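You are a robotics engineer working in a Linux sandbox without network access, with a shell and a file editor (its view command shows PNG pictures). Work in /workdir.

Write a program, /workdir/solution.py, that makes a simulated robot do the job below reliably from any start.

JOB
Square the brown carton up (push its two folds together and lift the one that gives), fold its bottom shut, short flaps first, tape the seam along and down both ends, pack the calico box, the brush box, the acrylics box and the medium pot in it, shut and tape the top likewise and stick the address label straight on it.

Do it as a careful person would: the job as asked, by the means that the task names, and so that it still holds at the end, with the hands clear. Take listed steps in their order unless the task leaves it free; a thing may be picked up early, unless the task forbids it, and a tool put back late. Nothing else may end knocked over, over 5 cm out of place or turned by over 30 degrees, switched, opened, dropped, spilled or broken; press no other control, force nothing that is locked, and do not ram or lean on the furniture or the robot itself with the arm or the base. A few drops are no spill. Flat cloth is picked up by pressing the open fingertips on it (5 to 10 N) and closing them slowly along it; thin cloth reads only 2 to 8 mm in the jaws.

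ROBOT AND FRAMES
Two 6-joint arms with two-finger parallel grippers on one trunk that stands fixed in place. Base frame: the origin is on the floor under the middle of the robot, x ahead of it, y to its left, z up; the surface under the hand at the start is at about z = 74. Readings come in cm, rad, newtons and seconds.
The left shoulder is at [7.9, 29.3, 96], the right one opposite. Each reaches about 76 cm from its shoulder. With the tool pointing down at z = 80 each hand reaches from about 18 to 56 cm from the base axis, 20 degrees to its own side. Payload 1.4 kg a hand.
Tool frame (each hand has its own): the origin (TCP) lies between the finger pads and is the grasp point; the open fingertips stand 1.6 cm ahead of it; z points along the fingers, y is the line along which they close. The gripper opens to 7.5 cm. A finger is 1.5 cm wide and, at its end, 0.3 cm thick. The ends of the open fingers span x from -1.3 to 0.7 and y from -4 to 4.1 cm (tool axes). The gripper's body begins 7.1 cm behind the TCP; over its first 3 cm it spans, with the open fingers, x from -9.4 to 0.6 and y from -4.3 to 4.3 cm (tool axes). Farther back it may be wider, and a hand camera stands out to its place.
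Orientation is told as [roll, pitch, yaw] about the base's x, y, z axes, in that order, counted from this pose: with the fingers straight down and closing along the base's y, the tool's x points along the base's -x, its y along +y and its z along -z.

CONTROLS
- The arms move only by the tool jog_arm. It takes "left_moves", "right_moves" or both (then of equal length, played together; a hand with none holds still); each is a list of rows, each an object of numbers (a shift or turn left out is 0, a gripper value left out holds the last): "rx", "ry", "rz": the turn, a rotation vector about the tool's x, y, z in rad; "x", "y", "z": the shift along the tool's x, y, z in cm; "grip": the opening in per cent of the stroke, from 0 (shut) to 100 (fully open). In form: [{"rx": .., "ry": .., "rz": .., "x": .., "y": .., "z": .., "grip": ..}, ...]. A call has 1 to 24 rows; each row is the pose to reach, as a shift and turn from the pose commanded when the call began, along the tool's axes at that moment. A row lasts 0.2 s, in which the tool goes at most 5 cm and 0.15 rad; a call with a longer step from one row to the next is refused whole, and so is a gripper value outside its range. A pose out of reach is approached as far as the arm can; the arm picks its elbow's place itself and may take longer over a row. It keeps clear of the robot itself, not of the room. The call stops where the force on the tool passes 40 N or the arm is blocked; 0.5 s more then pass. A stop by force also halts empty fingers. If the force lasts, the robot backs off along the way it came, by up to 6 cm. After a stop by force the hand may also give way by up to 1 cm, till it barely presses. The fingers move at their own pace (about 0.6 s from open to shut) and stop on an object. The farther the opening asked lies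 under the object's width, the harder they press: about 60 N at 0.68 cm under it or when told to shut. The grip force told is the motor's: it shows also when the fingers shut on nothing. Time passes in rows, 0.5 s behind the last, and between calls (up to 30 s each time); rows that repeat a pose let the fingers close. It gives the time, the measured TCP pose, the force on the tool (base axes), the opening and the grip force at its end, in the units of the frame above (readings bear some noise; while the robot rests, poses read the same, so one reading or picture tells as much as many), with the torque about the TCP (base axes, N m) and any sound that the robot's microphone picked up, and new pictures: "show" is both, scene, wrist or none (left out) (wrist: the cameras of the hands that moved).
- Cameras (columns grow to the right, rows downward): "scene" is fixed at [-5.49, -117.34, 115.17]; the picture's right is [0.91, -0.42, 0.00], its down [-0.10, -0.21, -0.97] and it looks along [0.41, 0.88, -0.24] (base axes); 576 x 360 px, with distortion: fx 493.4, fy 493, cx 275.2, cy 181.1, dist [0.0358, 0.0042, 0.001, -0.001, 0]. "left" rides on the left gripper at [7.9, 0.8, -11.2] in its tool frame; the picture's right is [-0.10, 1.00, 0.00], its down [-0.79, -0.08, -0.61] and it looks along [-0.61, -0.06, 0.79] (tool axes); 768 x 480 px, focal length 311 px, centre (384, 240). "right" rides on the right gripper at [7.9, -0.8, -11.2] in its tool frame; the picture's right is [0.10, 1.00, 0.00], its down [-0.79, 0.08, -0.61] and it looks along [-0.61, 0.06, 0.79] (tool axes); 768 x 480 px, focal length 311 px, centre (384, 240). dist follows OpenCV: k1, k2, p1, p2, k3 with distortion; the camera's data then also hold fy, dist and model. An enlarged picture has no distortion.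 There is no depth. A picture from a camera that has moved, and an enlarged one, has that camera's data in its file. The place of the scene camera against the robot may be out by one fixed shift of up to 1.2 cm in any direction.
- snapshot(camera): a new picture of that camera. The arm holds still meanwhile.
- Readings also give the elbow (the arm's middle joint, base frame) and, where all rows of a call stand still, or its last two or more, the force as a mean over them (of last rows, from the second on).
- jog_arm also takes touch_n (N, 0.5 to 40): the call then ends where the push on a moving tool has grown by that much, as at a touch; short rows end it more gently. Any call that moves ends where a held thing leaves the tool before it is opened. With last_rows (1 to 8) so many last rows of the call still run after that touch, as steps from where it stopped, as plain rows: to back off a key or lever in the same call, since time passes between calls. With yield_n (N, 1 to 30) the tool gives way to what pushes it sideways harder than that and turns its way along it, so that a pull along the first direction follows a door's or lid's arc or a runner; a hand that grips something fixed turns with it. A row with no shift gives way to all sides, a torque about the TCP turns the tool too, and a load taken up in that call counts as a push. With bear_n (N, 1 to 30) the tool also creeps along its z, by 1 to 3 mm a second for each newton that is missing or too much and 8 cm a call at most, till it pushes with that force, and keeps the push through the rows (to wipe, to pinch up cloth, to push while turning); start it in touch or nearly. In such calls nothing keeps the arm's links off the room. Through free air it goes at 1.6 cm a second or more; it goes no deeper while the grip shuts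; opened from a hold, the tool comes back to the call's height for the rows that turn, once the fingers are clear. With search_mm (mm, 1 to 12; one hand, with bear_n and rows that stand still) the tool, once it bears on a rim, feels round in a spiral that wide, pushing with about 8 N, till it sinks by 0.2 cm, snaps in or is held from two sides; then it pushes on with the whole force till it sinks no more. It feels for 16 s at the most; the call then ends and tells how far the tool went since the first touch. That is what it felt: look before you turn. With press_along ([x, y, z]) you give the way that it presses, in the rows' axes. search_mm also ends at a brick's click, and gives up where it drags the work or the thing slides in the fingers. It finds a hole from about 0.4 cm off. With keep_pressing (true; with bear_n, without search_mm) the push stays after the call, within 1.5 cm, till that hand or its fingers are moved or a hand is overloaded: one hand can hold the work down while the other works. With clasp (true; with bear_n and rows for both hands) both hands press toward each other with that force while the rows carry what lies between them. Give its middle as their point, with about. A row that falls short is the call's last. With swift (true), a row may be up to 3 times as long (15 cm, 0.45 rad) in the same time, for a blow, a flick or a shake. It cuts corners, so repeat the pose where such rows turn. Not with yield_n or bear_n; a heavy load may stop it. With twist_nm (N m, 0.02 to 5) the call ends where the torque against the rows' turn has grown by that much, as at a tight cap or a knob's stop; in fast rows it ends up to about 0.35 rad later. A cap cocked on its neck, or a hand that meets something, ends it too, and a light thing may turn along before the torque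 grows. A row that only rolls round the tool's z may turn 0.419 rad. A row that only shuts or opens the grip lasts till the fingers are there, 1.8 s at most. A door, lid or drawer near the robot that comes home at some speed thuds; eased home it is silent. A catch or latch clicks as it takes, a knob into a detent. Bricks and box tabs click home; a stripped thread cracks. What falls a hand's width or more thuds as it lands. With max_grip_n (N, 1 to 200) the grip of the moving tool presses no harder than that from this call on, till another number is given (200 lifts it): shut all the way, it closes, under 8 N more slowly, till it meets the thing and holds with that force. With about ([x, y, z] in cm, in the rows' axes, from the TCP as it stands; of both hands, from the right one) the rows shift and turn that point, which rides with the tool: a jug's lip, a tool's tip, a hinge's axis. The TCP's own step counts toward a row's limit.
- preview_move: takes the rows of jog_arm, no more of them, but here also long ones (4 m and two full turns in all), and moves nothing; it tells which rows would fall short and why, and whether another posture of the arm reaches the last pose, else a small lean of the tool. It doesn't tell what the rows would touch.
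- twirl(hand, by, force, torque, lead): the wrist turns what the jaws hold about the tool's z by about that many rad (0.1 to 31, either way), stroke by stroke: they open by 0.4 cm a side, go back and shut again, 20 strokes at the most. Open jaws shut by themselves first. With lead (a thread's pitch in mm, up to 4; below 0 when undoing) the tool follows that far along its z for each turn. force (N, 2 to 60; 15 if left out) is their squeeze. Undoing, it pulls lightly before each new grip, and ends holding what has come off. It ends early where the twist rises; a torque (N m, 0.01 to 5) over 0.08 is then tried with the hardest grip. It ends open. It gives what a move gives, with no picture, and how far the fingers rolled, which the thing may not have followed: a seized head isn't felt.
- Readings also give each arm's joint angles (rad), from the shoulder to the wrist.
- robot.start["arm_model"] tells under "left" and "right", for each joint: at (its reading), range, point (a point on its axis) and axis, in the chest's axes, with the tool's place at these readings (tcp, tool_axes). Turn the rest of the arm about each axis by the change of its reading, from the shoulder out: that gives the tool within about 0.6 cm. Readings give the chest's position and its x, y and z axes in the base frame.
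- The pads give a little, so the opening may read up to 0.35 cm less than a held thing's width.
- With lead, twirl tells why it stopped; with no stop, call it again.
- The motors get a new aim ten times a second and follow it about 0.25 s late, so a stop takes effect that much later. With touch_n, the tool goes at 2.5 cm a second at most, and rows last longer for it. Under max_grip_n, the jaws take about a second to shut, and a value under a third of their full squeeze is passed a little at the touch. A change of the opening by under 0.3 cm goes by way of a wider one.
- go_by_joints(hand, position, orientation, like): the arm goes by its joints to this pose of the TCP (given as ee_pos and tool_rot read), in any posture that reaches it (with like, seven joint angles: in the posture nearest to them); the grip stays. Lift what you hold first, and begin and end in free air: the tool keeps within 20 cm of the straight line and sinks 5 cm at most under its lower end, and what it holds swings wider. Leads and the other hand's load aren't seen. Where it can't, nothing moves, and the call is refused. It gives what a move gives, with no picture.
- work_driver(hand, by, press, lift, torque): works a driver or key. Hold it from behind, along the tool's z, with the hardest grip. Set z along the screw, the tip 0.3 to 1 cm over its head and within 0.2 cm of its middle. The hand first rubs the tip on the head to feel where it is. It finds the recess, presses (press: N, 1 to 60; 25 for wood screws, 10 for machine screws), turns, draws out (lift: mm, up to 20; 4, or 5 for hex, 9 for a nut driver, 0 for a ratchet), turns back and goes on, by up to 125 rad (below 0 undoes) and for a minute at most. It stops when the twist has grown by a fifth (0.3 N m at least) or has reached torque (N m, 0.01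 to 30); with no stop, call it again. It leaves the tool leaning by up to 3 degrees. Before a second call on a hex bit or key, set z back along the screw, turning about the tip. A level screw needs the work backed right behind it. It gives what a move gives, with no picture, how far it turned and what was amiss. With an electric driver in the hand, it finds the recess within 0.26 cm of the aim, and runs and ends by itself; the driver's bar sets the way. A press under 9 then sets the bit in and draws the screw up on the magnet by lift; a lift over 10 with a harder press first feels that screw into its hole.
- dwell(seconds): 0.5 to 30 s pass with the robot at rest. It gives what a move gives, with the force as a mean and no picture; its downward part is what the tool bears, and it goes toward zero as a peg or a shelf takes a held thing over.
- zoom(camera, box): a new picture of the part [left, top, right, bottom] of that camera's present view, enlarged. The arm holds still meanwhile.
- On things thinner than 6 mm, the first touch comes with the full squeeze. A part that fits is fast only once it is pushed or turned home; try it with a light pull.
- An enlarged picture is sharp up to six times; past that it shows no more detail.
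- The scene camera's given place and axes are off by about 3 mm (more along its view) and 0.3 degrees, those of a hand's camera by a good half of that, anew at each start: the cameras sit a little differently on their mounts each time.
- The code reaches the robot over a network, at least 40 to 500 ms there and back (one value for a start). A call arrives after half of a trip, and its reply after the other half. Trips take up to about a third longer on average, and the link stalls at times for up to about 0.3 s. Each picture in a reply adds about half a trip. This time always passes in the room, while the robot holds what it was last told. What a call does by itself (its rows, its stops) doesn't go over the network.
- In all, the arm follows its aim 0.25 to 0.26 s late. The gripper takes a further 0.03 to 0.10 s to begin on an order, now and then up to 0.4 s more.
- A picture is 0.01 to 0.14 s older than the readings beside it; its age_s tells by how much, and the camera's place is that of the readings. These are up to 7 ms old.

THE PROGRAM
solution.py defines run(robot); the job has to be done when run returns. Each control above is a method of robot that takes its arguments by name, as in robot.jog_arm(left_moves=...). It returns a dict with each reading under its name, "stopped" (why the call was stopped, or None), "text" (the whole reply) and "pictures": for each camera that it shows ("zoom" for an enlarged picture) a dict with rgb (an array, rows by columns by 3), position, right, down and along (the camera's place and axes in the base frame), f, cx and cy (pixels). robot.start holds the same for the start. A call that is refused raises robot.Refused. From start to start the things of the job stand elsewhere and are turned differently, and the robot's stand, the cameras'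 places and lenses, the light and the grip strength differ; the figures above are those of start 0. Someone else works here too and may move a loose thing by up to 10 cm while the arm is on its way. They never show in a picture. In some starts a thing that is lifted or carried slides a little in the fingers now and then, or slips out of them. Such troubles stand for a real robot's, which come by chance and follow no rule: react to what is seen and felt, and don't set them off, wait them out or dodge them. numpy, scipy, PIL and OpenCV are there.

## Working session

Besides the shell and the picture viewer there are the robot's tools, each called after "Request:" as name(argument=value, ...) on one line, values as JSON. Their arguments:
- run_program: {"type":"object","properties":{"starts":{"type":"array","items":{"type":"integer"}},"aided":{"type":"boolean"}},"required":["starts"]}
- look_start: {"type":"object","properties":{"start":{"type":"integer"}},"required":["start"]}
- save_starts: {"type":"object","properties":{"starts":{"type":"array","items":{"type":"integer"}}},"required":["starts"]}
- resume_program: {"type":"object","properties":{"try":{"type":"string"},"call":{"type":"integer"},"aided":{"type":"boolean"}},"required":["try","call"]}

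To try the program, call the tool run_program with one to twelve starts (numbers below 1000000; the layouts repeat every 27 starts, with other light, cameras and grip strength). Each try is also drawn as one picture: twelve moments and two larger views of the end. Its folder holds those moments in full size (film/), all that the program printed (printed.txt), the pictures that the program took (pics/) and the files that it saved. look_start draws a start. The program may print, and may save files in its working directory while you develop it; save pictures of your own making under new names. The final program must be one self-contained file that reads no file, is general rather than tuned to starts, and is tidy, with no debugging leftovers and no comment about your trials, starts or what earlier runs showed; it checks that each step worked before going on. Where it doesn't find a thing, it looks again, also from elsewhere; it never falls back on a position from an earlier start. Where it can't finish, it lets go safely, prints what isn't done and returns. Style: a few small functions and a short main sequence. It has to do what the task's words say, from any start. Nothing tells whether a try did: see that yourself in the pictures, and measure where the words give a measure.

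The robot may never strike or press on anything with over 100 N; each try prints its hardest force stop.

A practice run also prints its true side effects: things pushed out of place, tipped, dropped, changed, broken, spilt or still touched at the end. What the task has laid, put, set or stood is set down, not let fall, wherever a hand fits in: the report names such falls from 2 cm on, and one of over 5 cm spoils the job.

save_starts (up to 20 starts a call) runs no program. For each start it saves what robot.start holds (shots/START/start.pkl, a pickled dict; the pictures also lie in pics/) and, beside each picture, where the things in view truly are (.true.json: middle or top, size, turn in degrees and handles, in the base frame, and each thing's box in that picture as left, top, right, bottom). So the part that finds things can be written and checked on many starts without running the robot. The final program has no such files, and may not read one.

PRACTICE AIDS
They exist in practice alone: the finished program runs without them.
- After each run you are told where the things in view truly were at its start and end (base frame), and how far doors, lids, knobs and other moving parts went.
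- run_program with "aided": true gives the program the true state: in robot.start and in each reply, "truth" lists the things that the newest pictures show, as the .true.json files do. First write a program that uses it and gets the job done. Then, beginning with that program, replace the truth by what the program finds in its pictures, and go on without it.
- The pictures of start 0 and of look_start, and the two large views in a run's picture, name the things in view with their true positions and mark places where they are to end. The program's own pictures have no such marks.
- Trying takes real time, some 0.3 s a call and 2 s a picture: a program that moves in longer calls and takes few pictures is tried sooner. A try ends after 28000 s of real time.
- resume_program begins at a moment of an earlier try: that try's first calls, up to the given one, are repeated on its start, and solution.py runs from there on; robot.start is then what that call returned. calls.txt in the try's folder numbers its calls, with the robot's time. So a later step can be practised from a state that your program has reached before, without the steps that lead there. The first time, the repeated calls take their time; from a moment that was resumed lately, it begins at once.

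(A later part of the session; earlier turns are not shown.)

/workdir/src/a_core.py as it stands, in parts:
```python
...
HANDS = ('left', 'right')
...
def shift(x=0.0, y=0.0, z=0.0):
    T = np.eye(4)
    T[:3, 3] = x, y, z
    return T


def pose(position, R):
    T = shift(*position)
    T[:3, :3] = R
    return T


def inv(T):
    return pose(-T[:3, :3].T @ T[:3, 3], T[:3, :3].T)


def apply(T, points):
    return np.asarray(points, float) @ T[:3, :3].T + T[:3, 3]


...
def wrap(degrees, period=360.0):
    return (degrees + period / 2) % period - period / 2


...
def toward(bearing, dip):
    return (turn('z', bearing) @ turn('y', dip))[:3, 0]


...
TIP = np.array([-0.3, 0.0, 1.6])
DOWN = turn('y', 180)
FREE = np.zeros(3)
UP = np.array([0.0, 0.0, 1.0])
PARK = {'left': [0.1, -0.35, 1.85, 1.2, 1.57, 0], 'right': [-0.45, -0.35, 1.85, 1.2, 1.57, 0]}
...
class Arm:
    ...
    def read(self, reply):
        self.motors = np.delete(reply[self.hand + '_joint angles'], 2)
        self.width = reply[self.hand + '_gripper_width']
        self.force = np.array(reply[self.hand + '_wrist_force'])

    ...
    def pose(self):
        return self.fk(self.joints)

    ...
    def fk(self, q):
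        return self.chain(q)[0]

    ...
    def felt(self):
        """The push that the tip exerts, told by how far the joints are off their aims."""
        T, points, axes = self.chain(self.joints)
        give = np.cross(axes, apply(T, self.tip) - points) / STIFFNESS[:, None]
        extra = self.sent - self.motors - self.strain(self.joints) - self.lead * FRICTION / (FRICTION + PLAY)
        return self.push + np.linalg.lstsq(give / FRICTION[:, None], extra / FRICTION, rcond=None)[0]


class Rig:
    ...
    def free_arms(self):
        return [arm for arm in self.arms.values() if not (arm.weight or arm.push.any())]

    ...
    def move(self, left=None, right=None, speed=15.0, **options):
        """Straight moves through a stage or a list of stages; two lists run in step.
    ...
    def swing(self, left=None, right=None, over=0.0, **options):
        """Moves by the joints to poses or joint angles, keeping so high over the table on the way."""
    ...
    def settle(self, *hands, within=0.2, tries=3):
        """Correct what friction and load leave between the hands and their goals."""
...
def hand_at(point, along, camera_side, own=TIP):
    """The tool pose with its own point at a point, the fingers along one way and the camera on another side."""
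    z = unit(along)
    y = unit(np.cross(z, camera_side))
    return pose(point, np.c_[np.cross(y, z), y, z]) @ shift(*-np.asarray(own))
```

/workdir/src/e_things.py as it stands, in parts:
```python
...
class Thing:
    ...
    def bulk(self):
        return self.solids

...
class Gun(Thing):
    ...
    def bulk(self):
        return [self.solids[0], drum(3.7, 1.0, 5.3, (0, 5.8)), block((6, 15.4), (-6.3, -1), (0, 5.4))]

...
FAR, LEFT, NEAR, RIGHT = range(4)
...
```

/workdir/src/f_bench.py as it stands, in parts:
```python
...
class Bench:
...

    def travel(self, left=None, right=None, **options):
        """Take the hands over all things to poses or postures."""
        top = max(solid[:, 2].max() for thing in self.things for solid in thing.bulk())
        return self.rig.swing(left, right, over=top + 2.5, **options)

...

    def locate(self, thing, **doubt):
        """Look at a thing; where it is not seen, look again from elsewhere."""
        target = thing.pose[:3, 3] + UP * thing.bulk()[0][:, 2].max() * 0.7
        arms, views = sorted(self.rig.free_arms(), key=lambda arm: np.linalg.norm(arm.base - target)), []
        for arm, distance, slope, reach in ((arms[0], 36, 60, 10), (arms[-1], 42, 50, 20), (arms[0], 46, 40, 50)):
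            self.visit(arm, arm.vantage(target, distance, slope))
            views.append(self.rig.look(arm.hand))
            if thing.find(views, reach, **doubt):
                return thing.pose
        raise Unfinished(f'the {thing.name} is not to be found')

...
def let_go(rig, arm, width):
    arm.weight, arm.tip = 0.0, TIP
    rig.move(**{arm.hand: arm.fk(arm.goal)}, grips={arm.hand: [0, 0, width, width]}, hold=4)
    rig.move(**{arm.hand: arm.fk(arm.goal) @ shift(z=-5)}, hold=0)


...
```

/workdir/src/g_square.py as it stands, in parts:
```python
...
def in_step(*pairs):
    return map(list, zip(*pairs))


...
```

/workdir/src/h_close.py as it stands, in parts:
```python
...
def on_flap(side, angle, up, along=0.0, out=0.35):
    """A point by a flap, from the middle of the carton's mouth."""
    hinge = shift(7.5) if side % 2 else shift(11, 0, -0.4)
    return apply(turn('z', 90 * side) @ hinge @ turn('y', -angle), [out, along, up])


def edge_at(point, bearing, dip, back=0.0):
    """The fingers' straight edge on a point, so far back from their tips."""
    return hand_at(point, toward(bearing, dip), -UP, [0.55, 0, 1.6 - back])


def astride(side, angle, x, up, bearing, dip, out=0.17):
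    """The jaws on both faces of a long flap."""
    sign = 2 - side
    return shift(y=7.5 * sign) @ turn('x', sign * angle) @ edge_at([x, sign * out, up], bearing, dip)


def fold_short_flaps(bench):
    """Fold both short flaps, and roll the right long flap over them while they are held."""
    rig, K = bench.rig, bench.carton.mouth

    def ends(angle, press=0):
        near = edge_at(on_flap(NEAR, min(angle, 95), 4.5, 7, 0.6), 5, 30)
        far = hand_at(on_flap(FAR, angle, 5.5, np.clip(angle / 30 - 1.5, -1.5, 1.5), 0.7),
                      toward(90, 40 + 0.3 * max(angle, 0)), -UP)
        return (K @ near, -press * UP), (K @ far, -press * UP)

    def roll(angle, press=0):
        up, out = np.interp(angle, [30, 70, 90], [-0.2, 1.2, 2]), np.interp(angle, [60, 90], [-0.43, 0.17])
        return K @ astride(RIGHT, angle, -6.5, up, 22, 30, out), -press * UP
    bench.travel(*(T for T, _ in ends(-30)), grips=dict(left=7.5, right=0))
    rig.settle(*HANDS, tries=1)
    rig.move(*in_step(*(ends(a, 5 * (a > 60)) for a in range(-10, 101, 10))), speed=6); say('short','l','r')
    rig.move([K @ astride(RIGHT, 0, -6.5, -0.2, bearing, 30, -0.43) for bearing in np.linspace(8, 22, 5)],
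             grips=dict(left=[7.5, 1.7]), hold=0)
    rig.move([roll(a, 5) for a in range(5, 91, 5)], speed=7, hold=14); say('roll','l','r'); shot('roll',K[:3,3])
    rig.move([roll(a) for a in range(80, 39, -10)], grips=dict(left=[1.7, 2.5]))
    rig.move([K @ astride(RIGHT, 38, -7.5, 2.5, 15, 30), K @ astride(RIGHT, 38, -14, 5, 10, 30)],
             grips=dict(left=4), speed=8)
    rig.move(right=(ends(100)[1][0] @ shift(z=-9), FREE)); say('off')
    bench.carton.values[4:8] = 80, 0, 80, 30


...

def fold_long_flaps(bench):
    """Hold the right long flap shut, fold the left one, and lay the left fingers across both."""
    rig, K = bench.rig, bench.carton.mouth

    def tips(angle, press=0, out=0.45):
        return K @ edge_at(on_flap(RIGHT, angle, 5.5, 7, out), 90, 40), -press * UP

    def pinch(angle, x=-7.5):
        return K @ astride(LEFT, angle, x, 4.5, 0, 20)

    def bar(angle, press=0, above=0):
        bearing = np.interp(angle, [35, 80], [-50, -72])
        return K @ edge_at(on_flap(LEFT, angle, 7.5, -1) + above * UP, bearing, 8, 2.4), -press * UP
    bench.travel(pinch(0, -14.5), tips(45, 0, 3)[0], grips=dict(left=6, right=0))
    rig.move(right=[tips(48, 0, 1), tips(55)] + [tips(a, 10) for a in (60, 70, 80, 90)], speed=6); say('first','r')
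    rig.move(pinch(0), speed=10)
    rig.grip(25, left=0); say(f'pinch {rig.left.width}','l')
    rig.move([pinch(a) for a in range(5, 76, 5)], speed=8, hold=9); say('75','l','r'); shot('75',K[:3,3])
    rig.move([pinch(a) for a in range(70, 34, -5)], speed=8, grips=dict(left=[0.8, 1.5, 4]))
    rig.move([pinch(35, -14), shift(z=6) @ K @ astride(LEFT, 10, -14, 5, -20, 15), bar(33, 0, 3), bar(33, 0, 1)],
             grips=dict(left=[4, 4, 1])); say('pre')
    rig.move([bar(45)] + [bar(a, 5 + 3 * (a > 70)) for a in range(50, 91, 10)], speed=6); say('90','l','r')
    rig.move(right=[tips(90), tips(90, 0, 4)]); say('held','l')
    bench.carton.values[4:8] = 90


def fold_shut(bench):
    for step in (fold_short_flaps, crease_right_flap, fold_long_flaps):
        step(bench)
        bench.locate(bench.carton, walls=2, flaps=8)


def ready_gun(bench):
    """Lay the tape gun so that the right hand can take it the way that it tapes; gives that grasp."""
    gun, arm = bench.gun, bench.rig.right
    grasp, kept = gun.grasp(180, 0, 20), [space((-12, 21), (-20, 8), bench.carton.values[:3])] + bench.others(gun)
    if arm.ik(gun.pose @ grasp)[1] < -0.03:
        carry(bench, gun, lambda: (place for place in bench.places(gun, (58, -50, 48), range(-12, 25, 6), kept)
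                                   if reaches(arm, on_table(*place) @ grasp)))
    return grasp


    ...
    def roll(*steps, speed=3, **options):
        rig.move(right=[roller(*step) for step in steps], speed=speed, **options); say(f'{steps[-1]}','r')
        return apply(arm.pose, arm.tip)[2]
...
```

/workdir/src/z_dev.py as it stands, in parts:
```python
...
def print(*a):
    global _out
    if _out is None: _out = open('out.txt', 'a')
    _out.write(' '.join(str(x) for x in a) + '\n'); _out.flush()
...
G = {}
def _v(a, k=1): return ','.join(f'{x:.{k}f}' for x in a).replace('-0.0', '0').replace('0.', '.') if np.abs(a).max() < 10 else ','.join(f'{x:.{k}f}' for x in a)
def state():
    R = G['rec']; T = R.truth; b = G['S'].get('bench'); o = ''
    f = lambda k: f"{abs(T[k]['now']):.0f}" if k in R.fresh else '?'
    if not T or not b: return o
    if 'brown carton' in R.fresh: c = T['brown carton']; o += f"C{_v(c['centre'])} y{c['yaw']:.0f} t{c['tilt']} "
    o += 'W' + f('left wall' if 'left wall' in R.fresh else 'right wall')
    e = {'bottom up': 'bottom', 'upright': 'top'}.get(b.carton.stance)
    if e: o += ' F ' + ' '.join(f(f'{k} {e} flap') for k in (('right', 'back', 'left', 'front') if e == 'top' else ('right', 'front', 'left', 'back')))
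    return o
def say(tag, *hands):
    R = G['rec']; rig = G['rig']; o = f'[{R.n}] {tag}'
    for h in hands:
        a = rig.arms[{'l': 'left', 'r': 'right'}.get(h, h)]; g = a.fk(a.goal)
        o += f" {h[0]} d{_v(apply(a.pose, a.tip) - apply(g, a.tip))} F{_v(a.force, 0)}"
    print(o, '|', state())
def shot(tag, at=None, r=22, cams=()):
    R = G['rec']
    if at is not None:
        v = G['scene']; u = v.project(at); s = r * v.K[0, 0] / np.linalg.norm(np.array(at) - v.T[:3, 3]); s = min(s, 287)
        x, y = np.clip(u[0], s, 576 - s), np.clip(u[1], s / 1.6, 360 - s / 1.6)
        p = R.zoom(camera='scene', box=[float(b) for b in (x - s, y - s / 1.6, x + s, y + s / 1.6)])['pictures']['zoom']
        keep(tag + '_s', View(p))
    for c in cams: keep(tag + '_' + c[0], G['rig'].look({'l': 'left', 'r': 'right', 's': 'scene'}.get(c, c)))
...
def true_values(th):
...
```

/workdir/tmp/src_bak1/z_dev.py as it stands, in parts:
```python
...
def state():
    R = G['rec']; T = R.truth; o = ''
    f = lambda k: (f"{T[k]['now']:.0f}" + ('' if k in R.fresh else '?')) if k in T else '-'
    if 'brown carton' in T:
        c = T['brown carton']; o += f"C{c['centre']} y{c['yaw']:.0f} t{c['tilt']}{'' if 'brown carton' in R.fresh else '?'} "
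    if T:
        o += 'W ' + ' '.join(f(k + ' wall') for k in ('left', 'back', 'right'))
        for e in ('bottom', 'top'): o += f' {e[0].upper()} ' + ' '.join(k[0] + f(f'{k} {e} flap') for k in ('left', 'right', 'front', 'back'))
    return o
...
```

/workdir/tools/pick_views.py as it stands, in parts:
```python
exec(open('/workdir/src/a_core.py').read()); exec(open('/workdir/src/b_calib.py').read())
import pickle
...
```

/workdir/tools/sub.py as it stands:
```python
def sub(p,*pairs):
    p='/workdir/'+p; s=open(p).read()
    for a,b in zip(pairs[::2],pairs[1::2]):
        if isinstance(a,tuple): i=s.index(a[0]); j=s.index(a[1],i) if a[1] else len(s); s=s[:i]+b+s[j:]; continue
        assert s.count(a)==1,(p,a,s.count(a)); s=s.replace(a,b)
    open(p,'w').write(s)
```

Request:
resume_program(try="063_start0", call=73, aided=true)

```text
start 0: the program ran to its end; ended at 244 s after 28 calls; force stops 0; side effects: none; picture: runs/064_start0/film.png
truly, at the start (base frame, cm): brown carton middle [52.0, -15.9, 74.2], turned -97.0 degrees; calico box middle [40.8, 2.0, 75.8], turned 14.0 degrees; brown carton inside top [47.8, -15.3, 81.8], turned -97.0 degrees; brush box middle [42.7, 11.3, 75.0], turned 22.0 degrees; acrylics box middle [30.5, 20.4, 75.7], turned 176.0 degrees; medium pot middle [58.1, 25.1, 75.9], turned -75.0 degrees; address label middle [61.5, 11.3, 81.5], turned -99.0 degrees; brown carton front bottom flap middle [43.4, -14.8, 74.2], turned to 0.0 degrees (shut 90.0, open 0.0); brown carton back bottom flap middle [41.5, -29.6, 75.1], turned to 0.0 degrees (shut 90.0, open 0.0); brown carton left bottom flap middle [44.3, -11.3, 74.8], turned to 0.0 degrees (shut 90.0, open 0.0); brown carton right bottom flap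 middle [41.5, -33.2, 74.4], turned to -0.0 degrees (shut 90.0, open 0.0); brown carton back wall middle [50.1, -30.7, 75.1], turned to 178.0 degrees (shut 90.0, open 0.0); brown carton left wall middle [52.5, -12.4, 74.8], turned to 2.0 degrees (shut 90.0, open 0.0); brown carton right wall middle [49.7, -34.2, 74.4], turned to 2.0 degrees (shut 90.0, open 0.0); brown carton front top flap middle [60.6, -17.0, 74.2], turned to 0.0 degrees (shut 90.0, open 0.0); brown carton back top flap middle [58.7, -31.8, 75.1], turned to 0.0 degrees (shut 90.0, open 0.0)
truly, at the end (base frame, cm): brown carton middle [29.8, -9.7, 86.2], turned -25.0 degrees; calico box middle [42.0, 10.0, 75.8], turned -19.0 degrees; brown carton inside top [33.2, -2.2, 89.1], turned -25.0 degrees; brush box middle [43.2, 15.2, 75.0], turned -6.0 degrees; acrylics box middle [30.5, 20.4, 75.7], turned 177.0 degrees; medium pot middle [58.1, 25.1, 75.9], turned -75.0 degrees; address label middle [61.5, 11.3, 81.5], turned -99.0 degrees; brown carton front bottom flap middle [30.5, -8.2, 94.7], turned to 4.2 degrees (shut 90.0, open 0.0); brown carton back bottom flap middle [34.9, 6.5, 92.1], turned to -6.9 degrees (shut 90.0, open 0.0); brown carton left bottom flap middle [23.1, 3.2, 93.0], turned to 12.7 degrees (shut 90.0, open 0.0); brown carton back wall middle [34.1, 4.8, 83.7], turned to 82.0 degrees (shut 90.0, open 0.0); brown carton right bottom flap middle [42.7, -6.0, 93.1], turned to -1.2 degrees (shut 90.0, open 0.0); brown carton left wall middle [21.8, 2.2, 85.0], turned to 98.0 degrees (shut 90.0, open 0.0); used round brush middle [24.1, 53.8, 84.1], turned -45.0 degrees; used flat brush middle [25.1, 54.1, 84.6], turned -45.0 degrees; brown carton back top flap middle [35.0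, 6.7, 76.5], turned to -59.7 degrees (shut 90.0, open 0.0)
truly, parts that move: brown carton front bottom flap turns from 90 (shut) to 0 (open) degrees: 0 at the start, 0 to 20.3 on the way, 4.2 at the end; brown carton back bottom flap turns from 90 (shut) to 0 (open) degrees: 0 at the start, -18.7 to 0 on the way, -6.9 at the end; brown carton left bottom flap turns from 90 (shut) to 0 (open) degrees: 0 at the start, 0 to 27.5 on the way, 12.7 at the end; brown carton right bottom flap turns from 90 (shut) to 0 (open) degrees: -0 at the start, -11.6 to 0.5 on the way, -1.2 at the end; brown carton back wall turns from 90 (shut) to 0 (open) degrees: 178 at the start, 47.7 to 178 on the way, 82 at the end; brown carton left wall turns from 90 (shut) to 0 (open) degrees: 2 at the start, 2 to 132.3 on the way, 98 at the end; brown carton right wall turns from 90 (shut) to 0 (open) degrees: 2 at the start, 2 to 132.3 on the way, 98 at the end; brown carton front top flap turns from 90 (shut) to 0 (open) degrees: 0 at the start, -1.4 to 4.6 on the way, -1 at the end
```

```bash
cd /workdir && ./show 3 512
```

```text
06:17:08
## runs/064_start0
[75] find tape g  s0.91 66.0,-48.4,2.7  err -.1,.1,-.3 
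== checkpoint ready at call 84, 197 s, real 15
[87] short l d-.8,-1.8,3.4 F-7,4,20 r d2.8,-.3,2.4 F-3,-5,4 | C39.0,-15.7,86.4 y-8 t90 W85 F 0 1 24 0
   [88] !! stopped in row 5 (left hand): the arm was blocked; the commanded pose is now the measured one
[90] roll l d1.4,.5,1.9 F0,-0,8 r d2.4,-.5,.0 F1,-0,0 | C39.0,-17.2,86.8 y-21 t122 W131 F 11 20 27 18
[94] off | C33.4,-11.5,86.2 y-20 t101 W101 F 1 5 13 7
[97] find carton FAILED s0.23 46.1,-15.3,-42.3,90.9 80,0,80,30 err 14.1,-12.8,-17.7,-7.1 98 F 1 4 13 7
[99] find carton FAILED s0.24 46.1,-15.3,-42.3,90.9 80,0,80,30 err 14.1,-12.8,-17.7,-7.1 98 F 1 4 13 7
[101] find carton FAILED s0.06 46.1,-15.3,-42.3,90.9 80,0,80,30 err 14.1,-12.8,-17.7,-7.1 98 F 1 4 13 7
EXC Unfinished('the carton is not to be found') experiment:1531 > steps:1530 > <lambda>:1524 > fold_shut:1200 > locate:870
end 101 calls 243 s real 71 cpu 4
```

View /workdir/tmp/a.png

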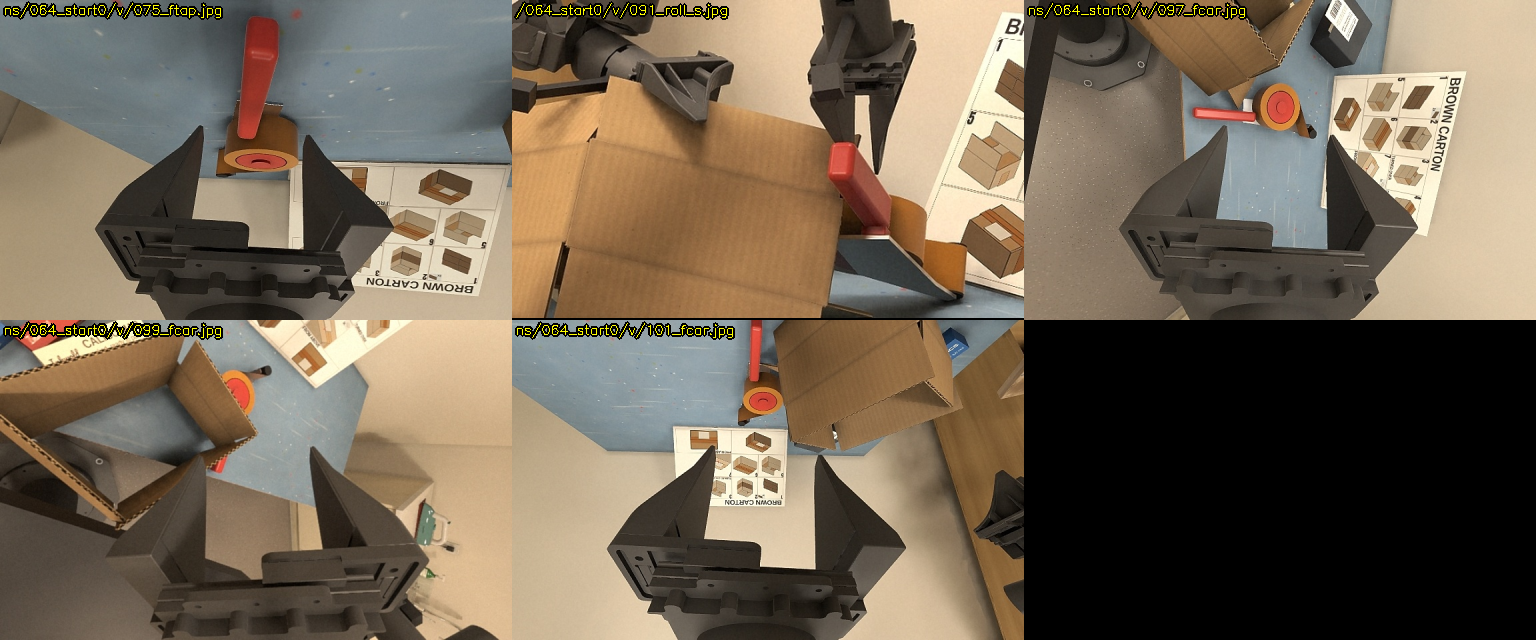

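```bash
cd /workdir && python3 - <<'E'
exec(open('tools/sub.py').read())
sub('src/f_bench.py',"arm.fk(arm.goal) @ shift(z=-5)}, hold=0)","shift(z=5) @ arm.fk(arm.goal)}, hold=0)",
("    def travel(","    def locate"),'''    def travel(self, left=None, right=None, jaws=(None, None)):
        """Take the hands over all things to poses or postures, and set their jaws on the way."""
        top = max(solid[:, 2].max() for thing in self.things for solid in thing.bulk())
        grips = {hand: np.repeat([arm.width, width], 2)
                 for (hand, arm), width in zip(self.rig.arms.items(), jaws) if width is not None}
        return self.rig.swing(left, right, over=top + 2.5, grips=grips, hold=3)

    def visit(self, arm, end, width=7.5):
        """Take one hand somewhere, and the other out of its way."""
        ends = {other.hand: PARK[other.hand] for other in self.rig.free_arms()}
        return self.travel(**{**ends, arm.hand: end}, jaws=[width if hand == arm.hand else None for hand in HANDS])

''')
import re
for f in ('src/g_square.py','src/h_close.py'):
    s=open(f).read(); s=re.sub(r"(bench\.travel\(.*), grips=dict\(left=([\d.]+), right=([\d.]+)\)\)",r"\1, jaws=(\2, \3))",s); s=re.sub(r"(bench\.travel\(.*), grips=dict\(right=([\d.]+)\)\)",r"\1, jaws=(None, \2))",s); open(f,'w').write(s)
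E
grep -n "travel(" src/[g-i]*.py | cut -c1-150; ./go fold runs/063_start0/ck_stand.pkl
```

```text
src/g_square.py:45:    bench.travel(*(way[0][0] for way in at_folds(rig, (C, 1.8, 2.5))), jaws=(0, 0))
src/g_square.py:99:    bench.travel(pin(-14.5, 2)[0], wall(angle, 2.5)[0], jaws=(0, 0))
src/g_square.py:135:    bench.travel(*(T for T, _ in clasp(start, 45, 3)), jaws=(5.5, 1))
src/h_close.py:35:    bench.travel(*(T for T, _ in ends(-30)), jaws=(7.5, 0))
src/h_close.py:54:    bench.travel(right=bar(38, 0, 2.5)[0], jaws=(None, 0))
src/h_close.py:73:    bench.travel(pinch(0, -14.5), tips(45, 0, 3)[0], jaws=(6, 0))
06:17:19
## dry resume
-- ready
   fold_shut>fold_short_flaps 84 LR 2.4 j5-elbow @5/5
-- fold
end 113 calls 112 s real 2 cpu 3
```

Request:
resume_program(try="063_start0", call=73, aided=true)

```text
start 0: the program ran to its end; ended at 245 s after 28 calls; force stops 0; side effects: kit carton front top is still touched; picture: runs/065_start0/film.png
truly, at the start (base frame, cm): brown carton middle [52.0, -15.9, 74.2], turned -97.0 degrees; calico box middle [40.8, 2.0, 75.8], turned 14.0 degrees; brown carton inside top [47.8, -15.3, 81.8], turned -97.0 degrees; brush box middle [42.7, 11.3, 75.0], turned 22.0 degrees; acrylics box middle [30.5, 20.4, 75.7], turned 176.0 degrees; medium pot middle [58.1, 25.1, 75.9], turned -75.0 degrees; address label middle [61.5, 11.3, 81.5], turned -99.0 degrees; brown carton front bottom flap middle [43.4, -14.8, 74.2], turned to 0.0 degrees (shut 90.0, open 0.0); brown carton back bottom flap middle [41.5, -29.6, 75.1], turned to 0.0 degrees (shut 90.0, open 0.0); brown carton left bottom flap middle [44.3, -11.3, 74.8], turned to 0.0 degrees (shut 90.0, open 0.0); brown carton right bottom flap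 middle [41.5, -33.2, 74.4], turned to -0.0 degrees (shut 90.0, open 0.0); brown carton back wall middle [50.1, -30.7, 75.1], turned to 178.0 degrees (shut 90.0, open 0.0); brown carton left wall middle [52.5, -12.4, 74.8], turned to 2.0 degrees (shut 90.0, open 0.0); brown carton right wall middle [49.7, -34.2, 74.4], turned to 2.0 degrees (shut 90.0, open 0.0); brown carton front top flap middle [60.6, -17.0, 74.2], turned to 0.0 degrees (shut 90.0, open 0.0); brown carton back top flap middle [58.7, -31.8, 75.1], turned to 0.0 degrees (shut 90.0, open 0.0)
truly, at the end (base frame, cm): brown carton middle [28.1, -25.1, 88.0], turned -89.0 degrees; calico box middle [41.3, 5.0, 75.8], turned 15.0 degrees; brush box middle [42.6, 11.5, 75.0], turned 21.0 degrees; acrylics box middle [30.5, 20.4, 75.7], turned 176.0 degrees; medium pot middle [58.1, 25.1, 75.9], turned -75.0 degrees; address label middle [61.5, 11.3, 81.5], turned -99.0 degrees; brown carton front bottom flap middle [36.2, -25.2, 90.8], turned to -1.0 degrees (shut 90.0, open 0.0); brown carton front top flap middle [19.9, -25.1, 85.2], turned to -0.8 degrees (shut 90.0, open 0.0); brown carton left bottom flap middle [36.9, -16.4, 83.8], turned to 48.7 degrees (shut 90.0, open 0.0); used round brush middle [24.1, 53.8, 84.1], turned -45.0 degrees; brown carton left wall middle [30.3, -13.5, 81.7], turned to 88.2 degrees (shut 90.0, open 0.0); used flat brush middle [25.1, 54.1, 84.6], turned -45.0 degrees; brown carton left top flap middle [23.1, -11.2, 79.4], turned to -35.7 degrees (shut 90.0, open 0.0); brown carton right bottom flap middle [38.5, -34.9, 82.4], turned to 14.5 degrees (shut 90.0, open 0.0); brown carton right wall middle [30.8, -35.8, 79.7], turned to 88.2 degrees (shut 90.0, open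 0.0); brown carton right top flap middle [23.0, -35.7, 77.1], turned to 0.2 degrees (shut 90.0, open 0.0)
truly, parts that move: brown carton front bottom flap turns from 90 (shut) to 0 (open) degrees: 0 at the start, -8.7 to 2.8 on the way, -1 at the end; brown carton back bottom flap turns from 90 (shut) to 0 (open) degrees: 0 at the start, -2.9 to 1.1 on the way, 1.1 at the end; brown carton left bottom flap turns from 90 (shut) to 0 (open) degrees: 0 at the start, 0 to 65.4 on the way, 48.7 at the end; brown carton right bottom flap turns from 90 (shut) to 0 (open) degrees: -0 at the start, -0 to 32.5 on the way, 14.5 at the end; brown carton back wall turns from 90 (shut) to 0 (open) degrees: 178 at the start, 89.8 to 178 on the way, 91.8 at the end; brown carton left wall turns from 90 (shut) to 0 (open) degrees: 2 at the start, 2 to 90.2 on the way, 88.2 at the end; brown carton right wall turns from 90 (shut) to 0 (open) degrees: 2 at the start, 2 to 90.2 on the way, 88.2 at the end; brown carton front top flap turns from 90 (shut) to 0 (open) degrees: 0 at the start, -1.9 to 0.1 on the way, -0.8 at the end
```

```bash
cd /workdir && ./show 3 512
```

```text
06:19:15
## runs/065_start0
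[75] find tape g  s0.91 65.9,-48.5,2.6  err -.2,.0,-.4 
== checkpoint ready at call 84, 198 s, real 17
[87] short l d1.0,.5,2.3 F-7,5,13 r d4.8,-3.6,3.1 F1,-6,8 | C43.0,-20.2,86.4 y-37 t90 W81 F 32 9 53 3
[90] roll l d1.0,1.5,-2.4 F1,-0,2 r d-1.0,-.4,-1.9 F-0,-0,-0 | C30.8,-23.9,89.6 y-73 t179 W89 F 15 3 51 1
[94] off | C28.1,-25.1,88.0 y-88 t160 W88 F 14 1 49 1
[97] find carton FAILED s0.01 46.1,-15.3,-42.3,90.9 80,0,80,30 err 15.5,9.4,46.1,2.8 88 F 14 1 49 1
[99] find carton FAILED s0.22 46.1,-15.3,-42.3,90.9 80,0,80,30 err 15.5,9.4,46.1,2.8 88 F 14 1 49 1
[101] find carton FAILED s0.23 46.1,-15.3,-42.3,90.9 80,0,80,30 err 15.5,9.4,46.4,2.7 88 F 14 1 49 ?
EXC Unfinished('the carton is not to be found') experiment:1533 > steps:1532 > <lambda>:1526 > fold_shut:1202 > locate:872
end 101 calls 245 s real 77 cpu 4
```

View /workdir/tmp/a.png

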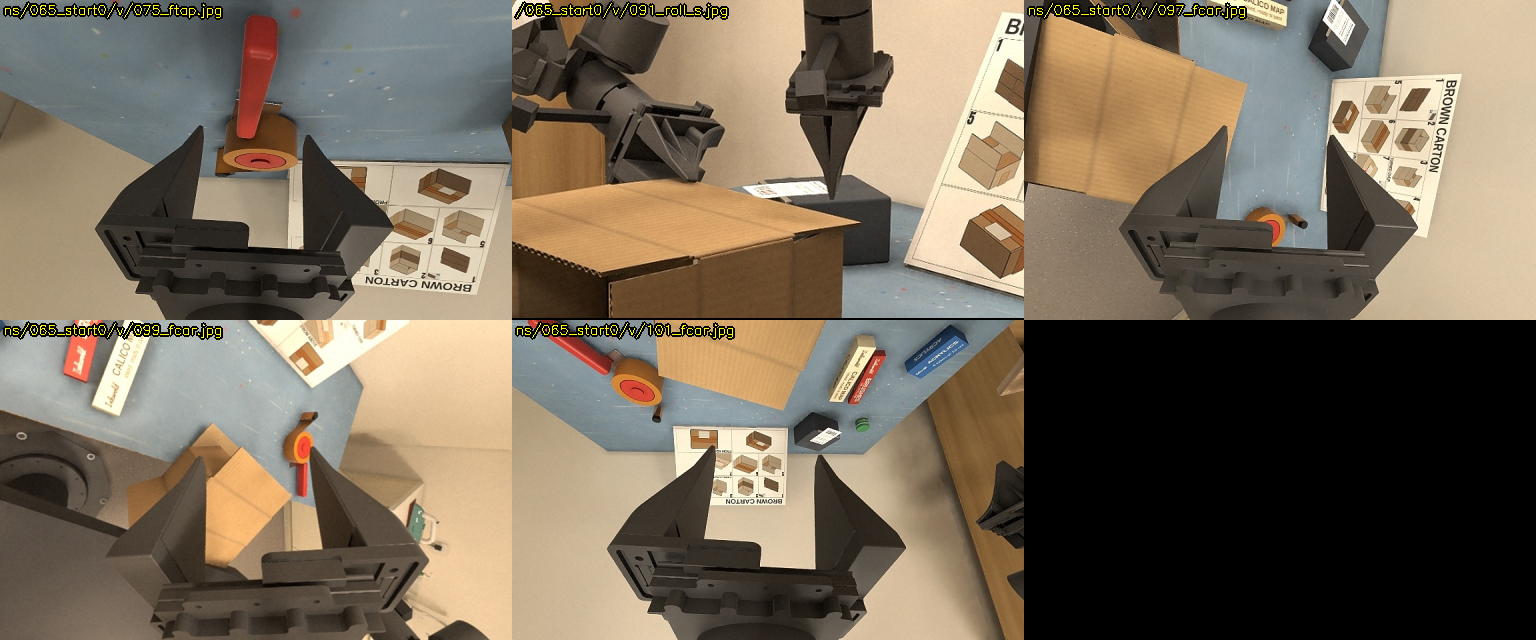

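```bash
cd /workdir && python3 - <<'E'
exec(open('tools/sub.py').read())
sub('src/z_dev.py',"{abs(T[k]['now']):.0f}","{T[k]['now']:.0f}","(('right', 'back', 'left', 'front') if e == 'top' else ('right', 'front', 'left', 'back'))","(('right', 'back', 'left', 'front') if e != 'top' else ('right', 'front', 'left', 'back'))",
("        o += f\" {h[0]} d{","    print(o, '|'"),"""        b = G['S'].get('bench'); C = b.carton.pose[:3, :3] if b else np.eye(3)
        o += f" {h[0]} d{_v((apply(a.pose, a.tip) - apply(g, a.tip)) @ C)} F{_v(a.felt() @ C, 0)}"
""",("    if 'brown carton' in R.fresh: c","    o += 'W'"),"""    tv = true_values(b.carton)
    if tv is not None: o += f"C{_v(apply(inv(b.carton.pose), [*tv[:2], 0])[:2])} y{wrap(tv[2] - b.carton.values[2]):.0f} "
    if 'brown carton' in R.fresh: o += f"t{T['brown carton']['tilt']} "
""")
sub('src/h_close.py',("    def ends(angle","    def roll(angle"),'''    def ends(angle):
        up, torque = np.interp(angle, [50, 90], [5.8, 4.5]), np.interp(angle, [0, 20, 90], [0, 22, 40])
        near = edge_at(on_flap(NEAR, min(angle, 95), up, 7, 0.6), 5, 30)
        far = hand_at(on_flap(FAR, angle, 5.8, np.clip(angle / 30 - 2, -2, 1.5), 0.7),
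                      toward(90, 40 + 0.3 * max(angle, 0)), -UP)
        return (K @ near, torque / up * K[:3, :3] @ toward(0, angle)), (K @ far, torque / 5.8 * K[:3, :3] @ toward(180, angle))

''',"    rig.move(*in_step(*(ends(a, 5 * (a > 60)) for a in range(-10, 101, 10))), speed=6); say('short','l','r')",
"    for a0 in range(0,101,20): rig.move(*in_step(*(ends(a) for a in (a0-10,a0))), speed=6); say(f'short{a0}','l','r'); (a0%40==20) and shot('s',K[:3,3])")
E
./go fold runs/065_start0/ck_ready.pkl
```

```text
06:19:58
## dry resume
   fold_shut>fold_short_flaps 91 LR 2.5 j5-elbow @5/5
-- fold
end 120 calls 99 s real 3 cpu 3
```

Request:
resume_program(try="065_start0", call=84, aided=true)

```text
start 0: the program ran to its end; ended at 299 s after 44 calls; force stops 0; side effects: kit carton front bottom is still touched; kit carton back bottom is still touched; picture: runs/066_start0/film.png
truly, at the start (base frame, cm): brown carton middle [52.0, -15.9, 74.2], turned -97.0 degrees; calico box middle [40.8, 2.0, 75.8], turned 14.0 degrees; brown carton inside top [47.8, -15.3, 81.8], turned -97.0 degrees; brush box middle [42.7, 11.3, 75.0], turned 22.0 degrees; acrylics box middle [30.5, 20.4, 75.7], turned 176.0 degrees; medium pot middle [58.1, 25.1, 75.9], turned -75.0 degrees; address label middle [61.5, 11.3, 81.5], turned -99.0 degrees; brown carton front bottom flap middle [43.4, -14.8, 74.2], turned to 0.0 degrees (shut 90.0, open 0.0); brown carton back bottom flap middle [41.5, -29.6, 75.1], turned to 0.0 degrees (shut 90.0, open 0.0); brown carton left bottom flap middle [44.3, -11.3, 74.8], turned to 0.0 degrees (shut 90.0, open 0.0); brown carton right bottom flap middle [41.5, -33.2, 74.4], turned to -0.0 degrees (shut 90.0,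 open 0.0); brown carton back wall middle [50.1, -30.7, 75.1], turned to 178.0 degrees (shut 90.0, open 0.0); brown carton left wall middle [52.5, -12.4, 74.8], turned to 2.0 degrees (shut 90.0, open 0.0); brown carton right wall middle [49.7, -34.2, 74.4], turned to 2.0 degrees (shut 90.0, open 0.0); brown carton front top flap middle [60.6, -17.0, 74.2], turned to 0.0 degrees (shut 90.0, open 0.0); brown carton back top flap middle [58.7, -31.8, 75.1], turned to 0.0 degrees (shut 90.0, open 0.0)
truly, at the end (base frame, cm): brown carton middle [38.9, -25.7, 86.4], turned -43.0 degrees; calico box middle [41.3, 5.0, 75.8], turned 15.0 degrees; brown carton inside top [44.1, -20.1, 90.6], turned -43.0 degrees; brush box middle [42.6, 11.5, 75.0], turned 21.0 degrees; acrylics box middle [30.5, 20.4, 75.7], turned 176.0 degrees; medium pot middle [58.1, 25.1, 75.9], turned -75.0 degrees; address label middle [61.5, 11.3, 81.5], turned -99.0 degrees; brown carton back bottom flap middle [46.4, -16.9, 91.3], turned to 88.9 degrees (shut 90.0, open 0.0); brown carton front bottom flap middle [41.5, -22.9, 91.2], turned to 90.3 degrees (shut 90.0, open 0.0); brown carton right bottom flap middle [49.3, -25.0, 90.8], turned to 90.0 degrees (shut 90.0, open 0.0); brown carton left bottom flap middle [38.7, -14.8, 90.8], turned to 90.0 degrees (shut 90.0, open 0.0); brown carton back wall middle [49.0, -14.1, 86.4], turned to 88.3 degrees (shut 90.0, open 0.0); brown carton right wall middle [52.1, -27.5, 86.4], turned to 91.7 degrees (shut 90.0, open 0.0); brown carton left wall middle [35.8, -12.3, 86.4], turned to 91.7 degrees (shut 90.0, open 0.0); brown carton back top flap middle [49.1, -14.1, 77.8], turned to -0.8 degrees (shut 90.0, open 0.0); brown carton front top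 flap middle [39.1, -25.4, 77.8], turned to 5.3 degrees (shut 90.0, open 0.0)
truly, parts that move: brown carton front bottom flap turns from 90 (shut) to 0 (open) degrees: 0 at the start, -7.1 to 90.3 on the way, 90.3 at the end; brown carton back bottom flap turns from 90 (shut) to 0 (open) degrees: 0 at the start, -15.6 to 89.1 on the way, 88.9 at the end; brown carton left bottom flap turns from 90 (shut) to 0 (open) degrees: 0 at the start, 0 to 100.5 on the way, 90 at the end; brown carton right bottom flap turns from 90 (shut) to 0 (open) degrees: -0 at the start, -0 to 129.4 on the way, 90 at the end; brown carton back wall turns from 90 (shut) to 0 (open) degrees: 178 at the start, 87.5 to 178 on the way, 88.3 at the end; brown carton left wall turns from 90 (shut) to 0 (open) degrees: 2 at the start, 2 to 92.5 on the way, 91.7 at the end; brown carton right wall turns from 90 (shut) to 0 (open) degrees: 2 at the start, 2 to 92.5 on the way, 91.7 at the end; brown carton front top flap turns from 90 (shut) to 0 (open) degrees: 0 at the start, -1.2 to 5.4 on the way, 5.3 at the end
```

```bash
cd /workdir && ./show 3 512
```

```text
06:22:56
## runs/066_start0
[87] short0 l d.2,.6,.2 F0,0,-0 r d.3,-.1,0 F1,1,-1 | C0,.2 y-1 t90 W88 F 2 0 0 -0
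[88] short20 l d-.2,.7,-.4 F4,0,-2 r d.7,-.3,.1 F-3,1,-3 | C.0,.4 y-1 t90 W82 F 12 0 19 -0
[90] short40 l d-.4,.7,-.3 F7,-0,-5 r d1.3,-.3,.5 F-3,1,-5 | C-.1,.9 y-1 t90 W82 F 25 -1 35 -3
[91] short60 l d.1,1.0,-.3 F4,-0,-5 r d.6,-.5,-.1 F-2,1,-5 | C-.3,1.1 y-1 t90 W86 F 58 -2 59 -2
[93] short80 l d-.3,1.3,-1.6 F0,-0,-6 r d.4,-.9,-1.0 F-1,0,-4 | C-.6,1.2 y-1 t90 W88 F 91 -2 96 -1
[94] short100 l d-.1,.8,-.5 F-0,-0,-9 r d.9,-1.6,-.9 F0,1,-5 | C-.6,1.2 y-1 t90 W88 F 113 -2 96 -2
[98] roll l d-.2,-1.8,3.4 F-3,6,-6 r d.1,1.5,-2.0 F1,-4,1 | C.2,-1.1 y-8 t101 W92 F 129 -16 96 60
[102] off | C2.3,-.7 y-3 t90 W92 F 107 -4 78 26
[105] find carton  s0.91 47.1,-17.1,-45.0,92.4 98,-3,82,26 err -.3,.3,.3,-.1 92 F 107 -4 78 26
[109] bar r d-1.1,-.1,-.7 F0,-2,-6 | C-.1,-2.7 y0 t90 W92 F 90 -4 90 90
[113] find carton  s0.83 44.5,-19.2,-43.1,91.7 92,-3,89,48 err -.3,.1,.4,-.4 92 F 89 -4 85 49
[116] first r d-.3,.3,-.1 F0,-1,-9 | C.1,-.6 y-0 t90 W92 F 90 -4 90 90
[118] pinch 0.3 l d.0,-.4,-.3 F-2,1,1 | C.1,-.4 y-0 t90 W92 F 90 -1 90 90
[120] 75 l d-.3,-.1,-.2 F2,0,-0 r d-.3,.5,-.1 F-0,-2,-9 | C.1,-.5 y0 t90 W92 F 90 75 90 90
[123] pre | C.1,-.6 y0 t90 W92 F 90 40 90 90
[124] 90 l d.4,-.1,.3 F-1,0,-8 r d-.3,.6,-.1 F-0,-2,-8 | C.1,-.8 y0 t90 W92 F 90 89 90 90
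[125] held l d.3,-.1,.4 F-1,0,-9 | C.1,-.9 y0 t90 W92 F 90 89 90 90
[128] find carton  s0.75 43.9,-19.8,-42.6,91.2 86,91,95,93 err -.1,.1,.4,-.5 92 F 90 89 90 90
== checkpoint fold at call 128, 298 s, real 113
end 128 calls 298 s real 113 cpu 3
```

View /workdir/tmp/a.png

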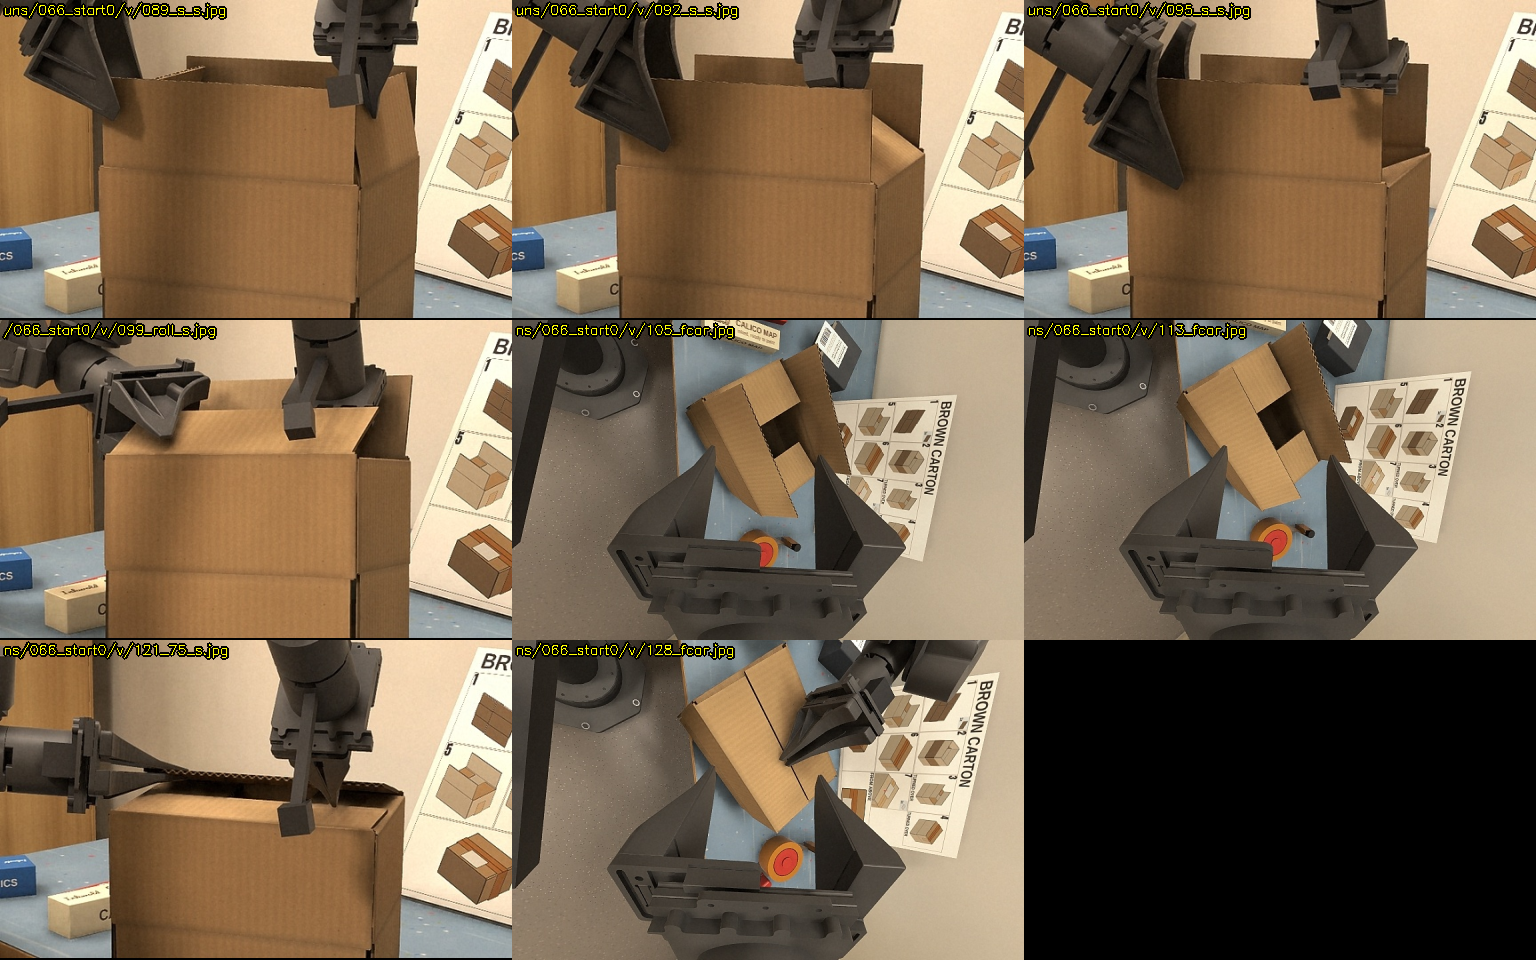

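```bash
cd /workdir && python3 - <<'E'
exec(open('tools/sub.py').read())
sub('src/h_close.py',("    def ends(angle","def fold_long_flaps"),'''    def push(bearing, angle):
        return np.interp(angle, [0, 20, 90], [0, 4, 5.5]) * K[:3, :3] @ toward(bearing, angle)

    def near(angle):
        point = on_flap(NEAR, angle, np.interp(angle, [50, 90], [5.5, 4.5]), 7, 0.6)
        return K @ edge_at(point, 5, 30), 1.1 * push(0, angle)

    def far(angle, y, out=0.5):
        T = hand_at(on_flap(FAR, angle, 5.6, y, out), toward(70, 82), [-1, 0, 0], EDGE)
        return K @ T, push(180, angle) * (out < 1)

    def roll(angle, press=0):
        up, out = np.interp(angle, [30, 70, 90], [-0.2, 1.2, 2]), np.interp(angle, [60, 90], [-0.43, 0.17])
        return K @ astride(RIGHT, angle, -6.5, up, 22, 30, out), -press * UP
    bench.travel(near(-25)[0], far(-25, -3)[0], jaws=(7.5, 0))
    rig.settle(*HANDS, tries=1)
    rig.move(*in_step(*((near(a), far(min(a, 70), -3)) for a in range(-5, 96, 10))), speed=6); say('short','l','r'); shot('s',K[:3,3])
    rig.move(right=[far(50, -3, 1), far(30, -3, 2), far(30, 3.5, 2), far(32, 3.5, 1)]
             + [far(a, 3.5) for a in range(47, 98, 10)], speed=8); say('far','l','r'); shot('far',K[:3,3])
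    rig.move([K @ astride(RIGHT, 0, -6.5, -0.2, bearing, 30, -0.43) for bearing in np.linspace(8, 22, 5)],
             grips=dict(left=[7.5, 1.7]), hold=0); say('shut','l')
    rig.move([roll(a, 5) for a in range(5, 91, 5)], speed=7, hold=14); say('roll','l','r'); shot('roll',K[:3,3])
    rig.move(right=[far(90, 3.5, 1), far(90, 3.5, 7)]); say('r off')
    rig.move([roll(a) for a in range(80, 39, -10)], grips=dict(left=[1.7, 2.5])); say('back','l')
    rig.move([K @ astride(RIGHT, 38, -7.5, 2.5, 15, 30), K @ astride(RIGHT, 38, -14, 5, 10, 30)],
             grips=dict(left=4), speed=8); say('off')
    bench.carton.values[4:8] = 83, 0, 83, 38


def crease_right_flap(bench):
    """Press the right long flap down once with the side of the fingers, so that it stays half shut."""
    rig, K, rest = bench.rig, bench.carton.mouth, bench.carton.values[4 + RIGHT]

    def bar(angle, press=0, above=0):
        return K @ edge_at(on_flap(RIGHT, angle, 7.5, 3) + above * UP, 90, 14, 3.2), -press * UP
    bench.travel(right=bar(rest, 0, 2)[0], jaws=(None, 0))
    rig.move(right=[bar(rest)] + [bar(a, 8) for a in np.linspace(rest + 8, 90, 5)], speed=6, hold=12); say('bar','r')
    rig.move(right=[bar(65), bar(45, 0, 1.5)])
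    bench.carton.values[4 + RIGHT] = 45


''',"[0.55, 0, 1.6 - back])","EDGE - back * UP)",
("    for step in (fold_short","def ready_gun"),'''    for step in (fold_short_flaps, crease_right_flap, fold_long_flaps):
        if step is crease_right_flap and bench.carton.values[7] > 40: continue
        step(bench)
        bench.locate(bench.carton, walls=2, flaps=8)


''')
sub('src/a_core.py',"DOWN = turn","EDGE = np.array([0.55, 0.0, 1.6])                           # the end of the fingers' straight edge\nDOWN = turn")
E
./go tape runs/065_start0/ck_ready.pkl
```

```text
06:23:47
## dry resume
   lean fold_short_flaps:1156 right 0.0cm 6deg
   lean fold_short_flaps:1157 right 0.0cm 13deg
   fold_shut>fold_short_flaps 88 LR 2.4 body-elbow @4/5
   fold_shut>fold_short_flaps 89 LR 1.8 body-cam @10/18
   lean fold_short_flaps:1162 right 0.0cm 9deg
-- fold
   run_tape>roll 130 LR 0.5 tipB-gplate @10/26
   run_tape>roll 139 rK 2.0 motor-trunk @2/2
   run_tape>roll 140 rK 2.3 motor-trunk @2/16
   lean roll:1247 right 0.0cm 4deg
   tape_seam>let_go 148 rE -1.0 finA-tape 0 @1/1
-- tape
end 152 calls 190 s real 5 cpu 5
```

```bash
cd /workdir && sed -i 's/toward(70, 82), \[-1, 0, 0\], EDGE/toward(70, 82), [-1, -0.5, 0], EDGE/' src/h_close.py && ./go tape runs/065_start0/ck_ready.pkl | grep LR
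```

```text
   fold_shut>fold_short_flaps 86 LR 2.0 finB-elbow @19/19
   fold_shut>fold_short_flaps 87 LR 1.5 body-elbow @5/5
   fold_shut>fold_short_flaps 88 LR 2.0 body-elbow @2/18
   run_tape>roll 129 LR 0.5 tipB-gplate @10/26
```

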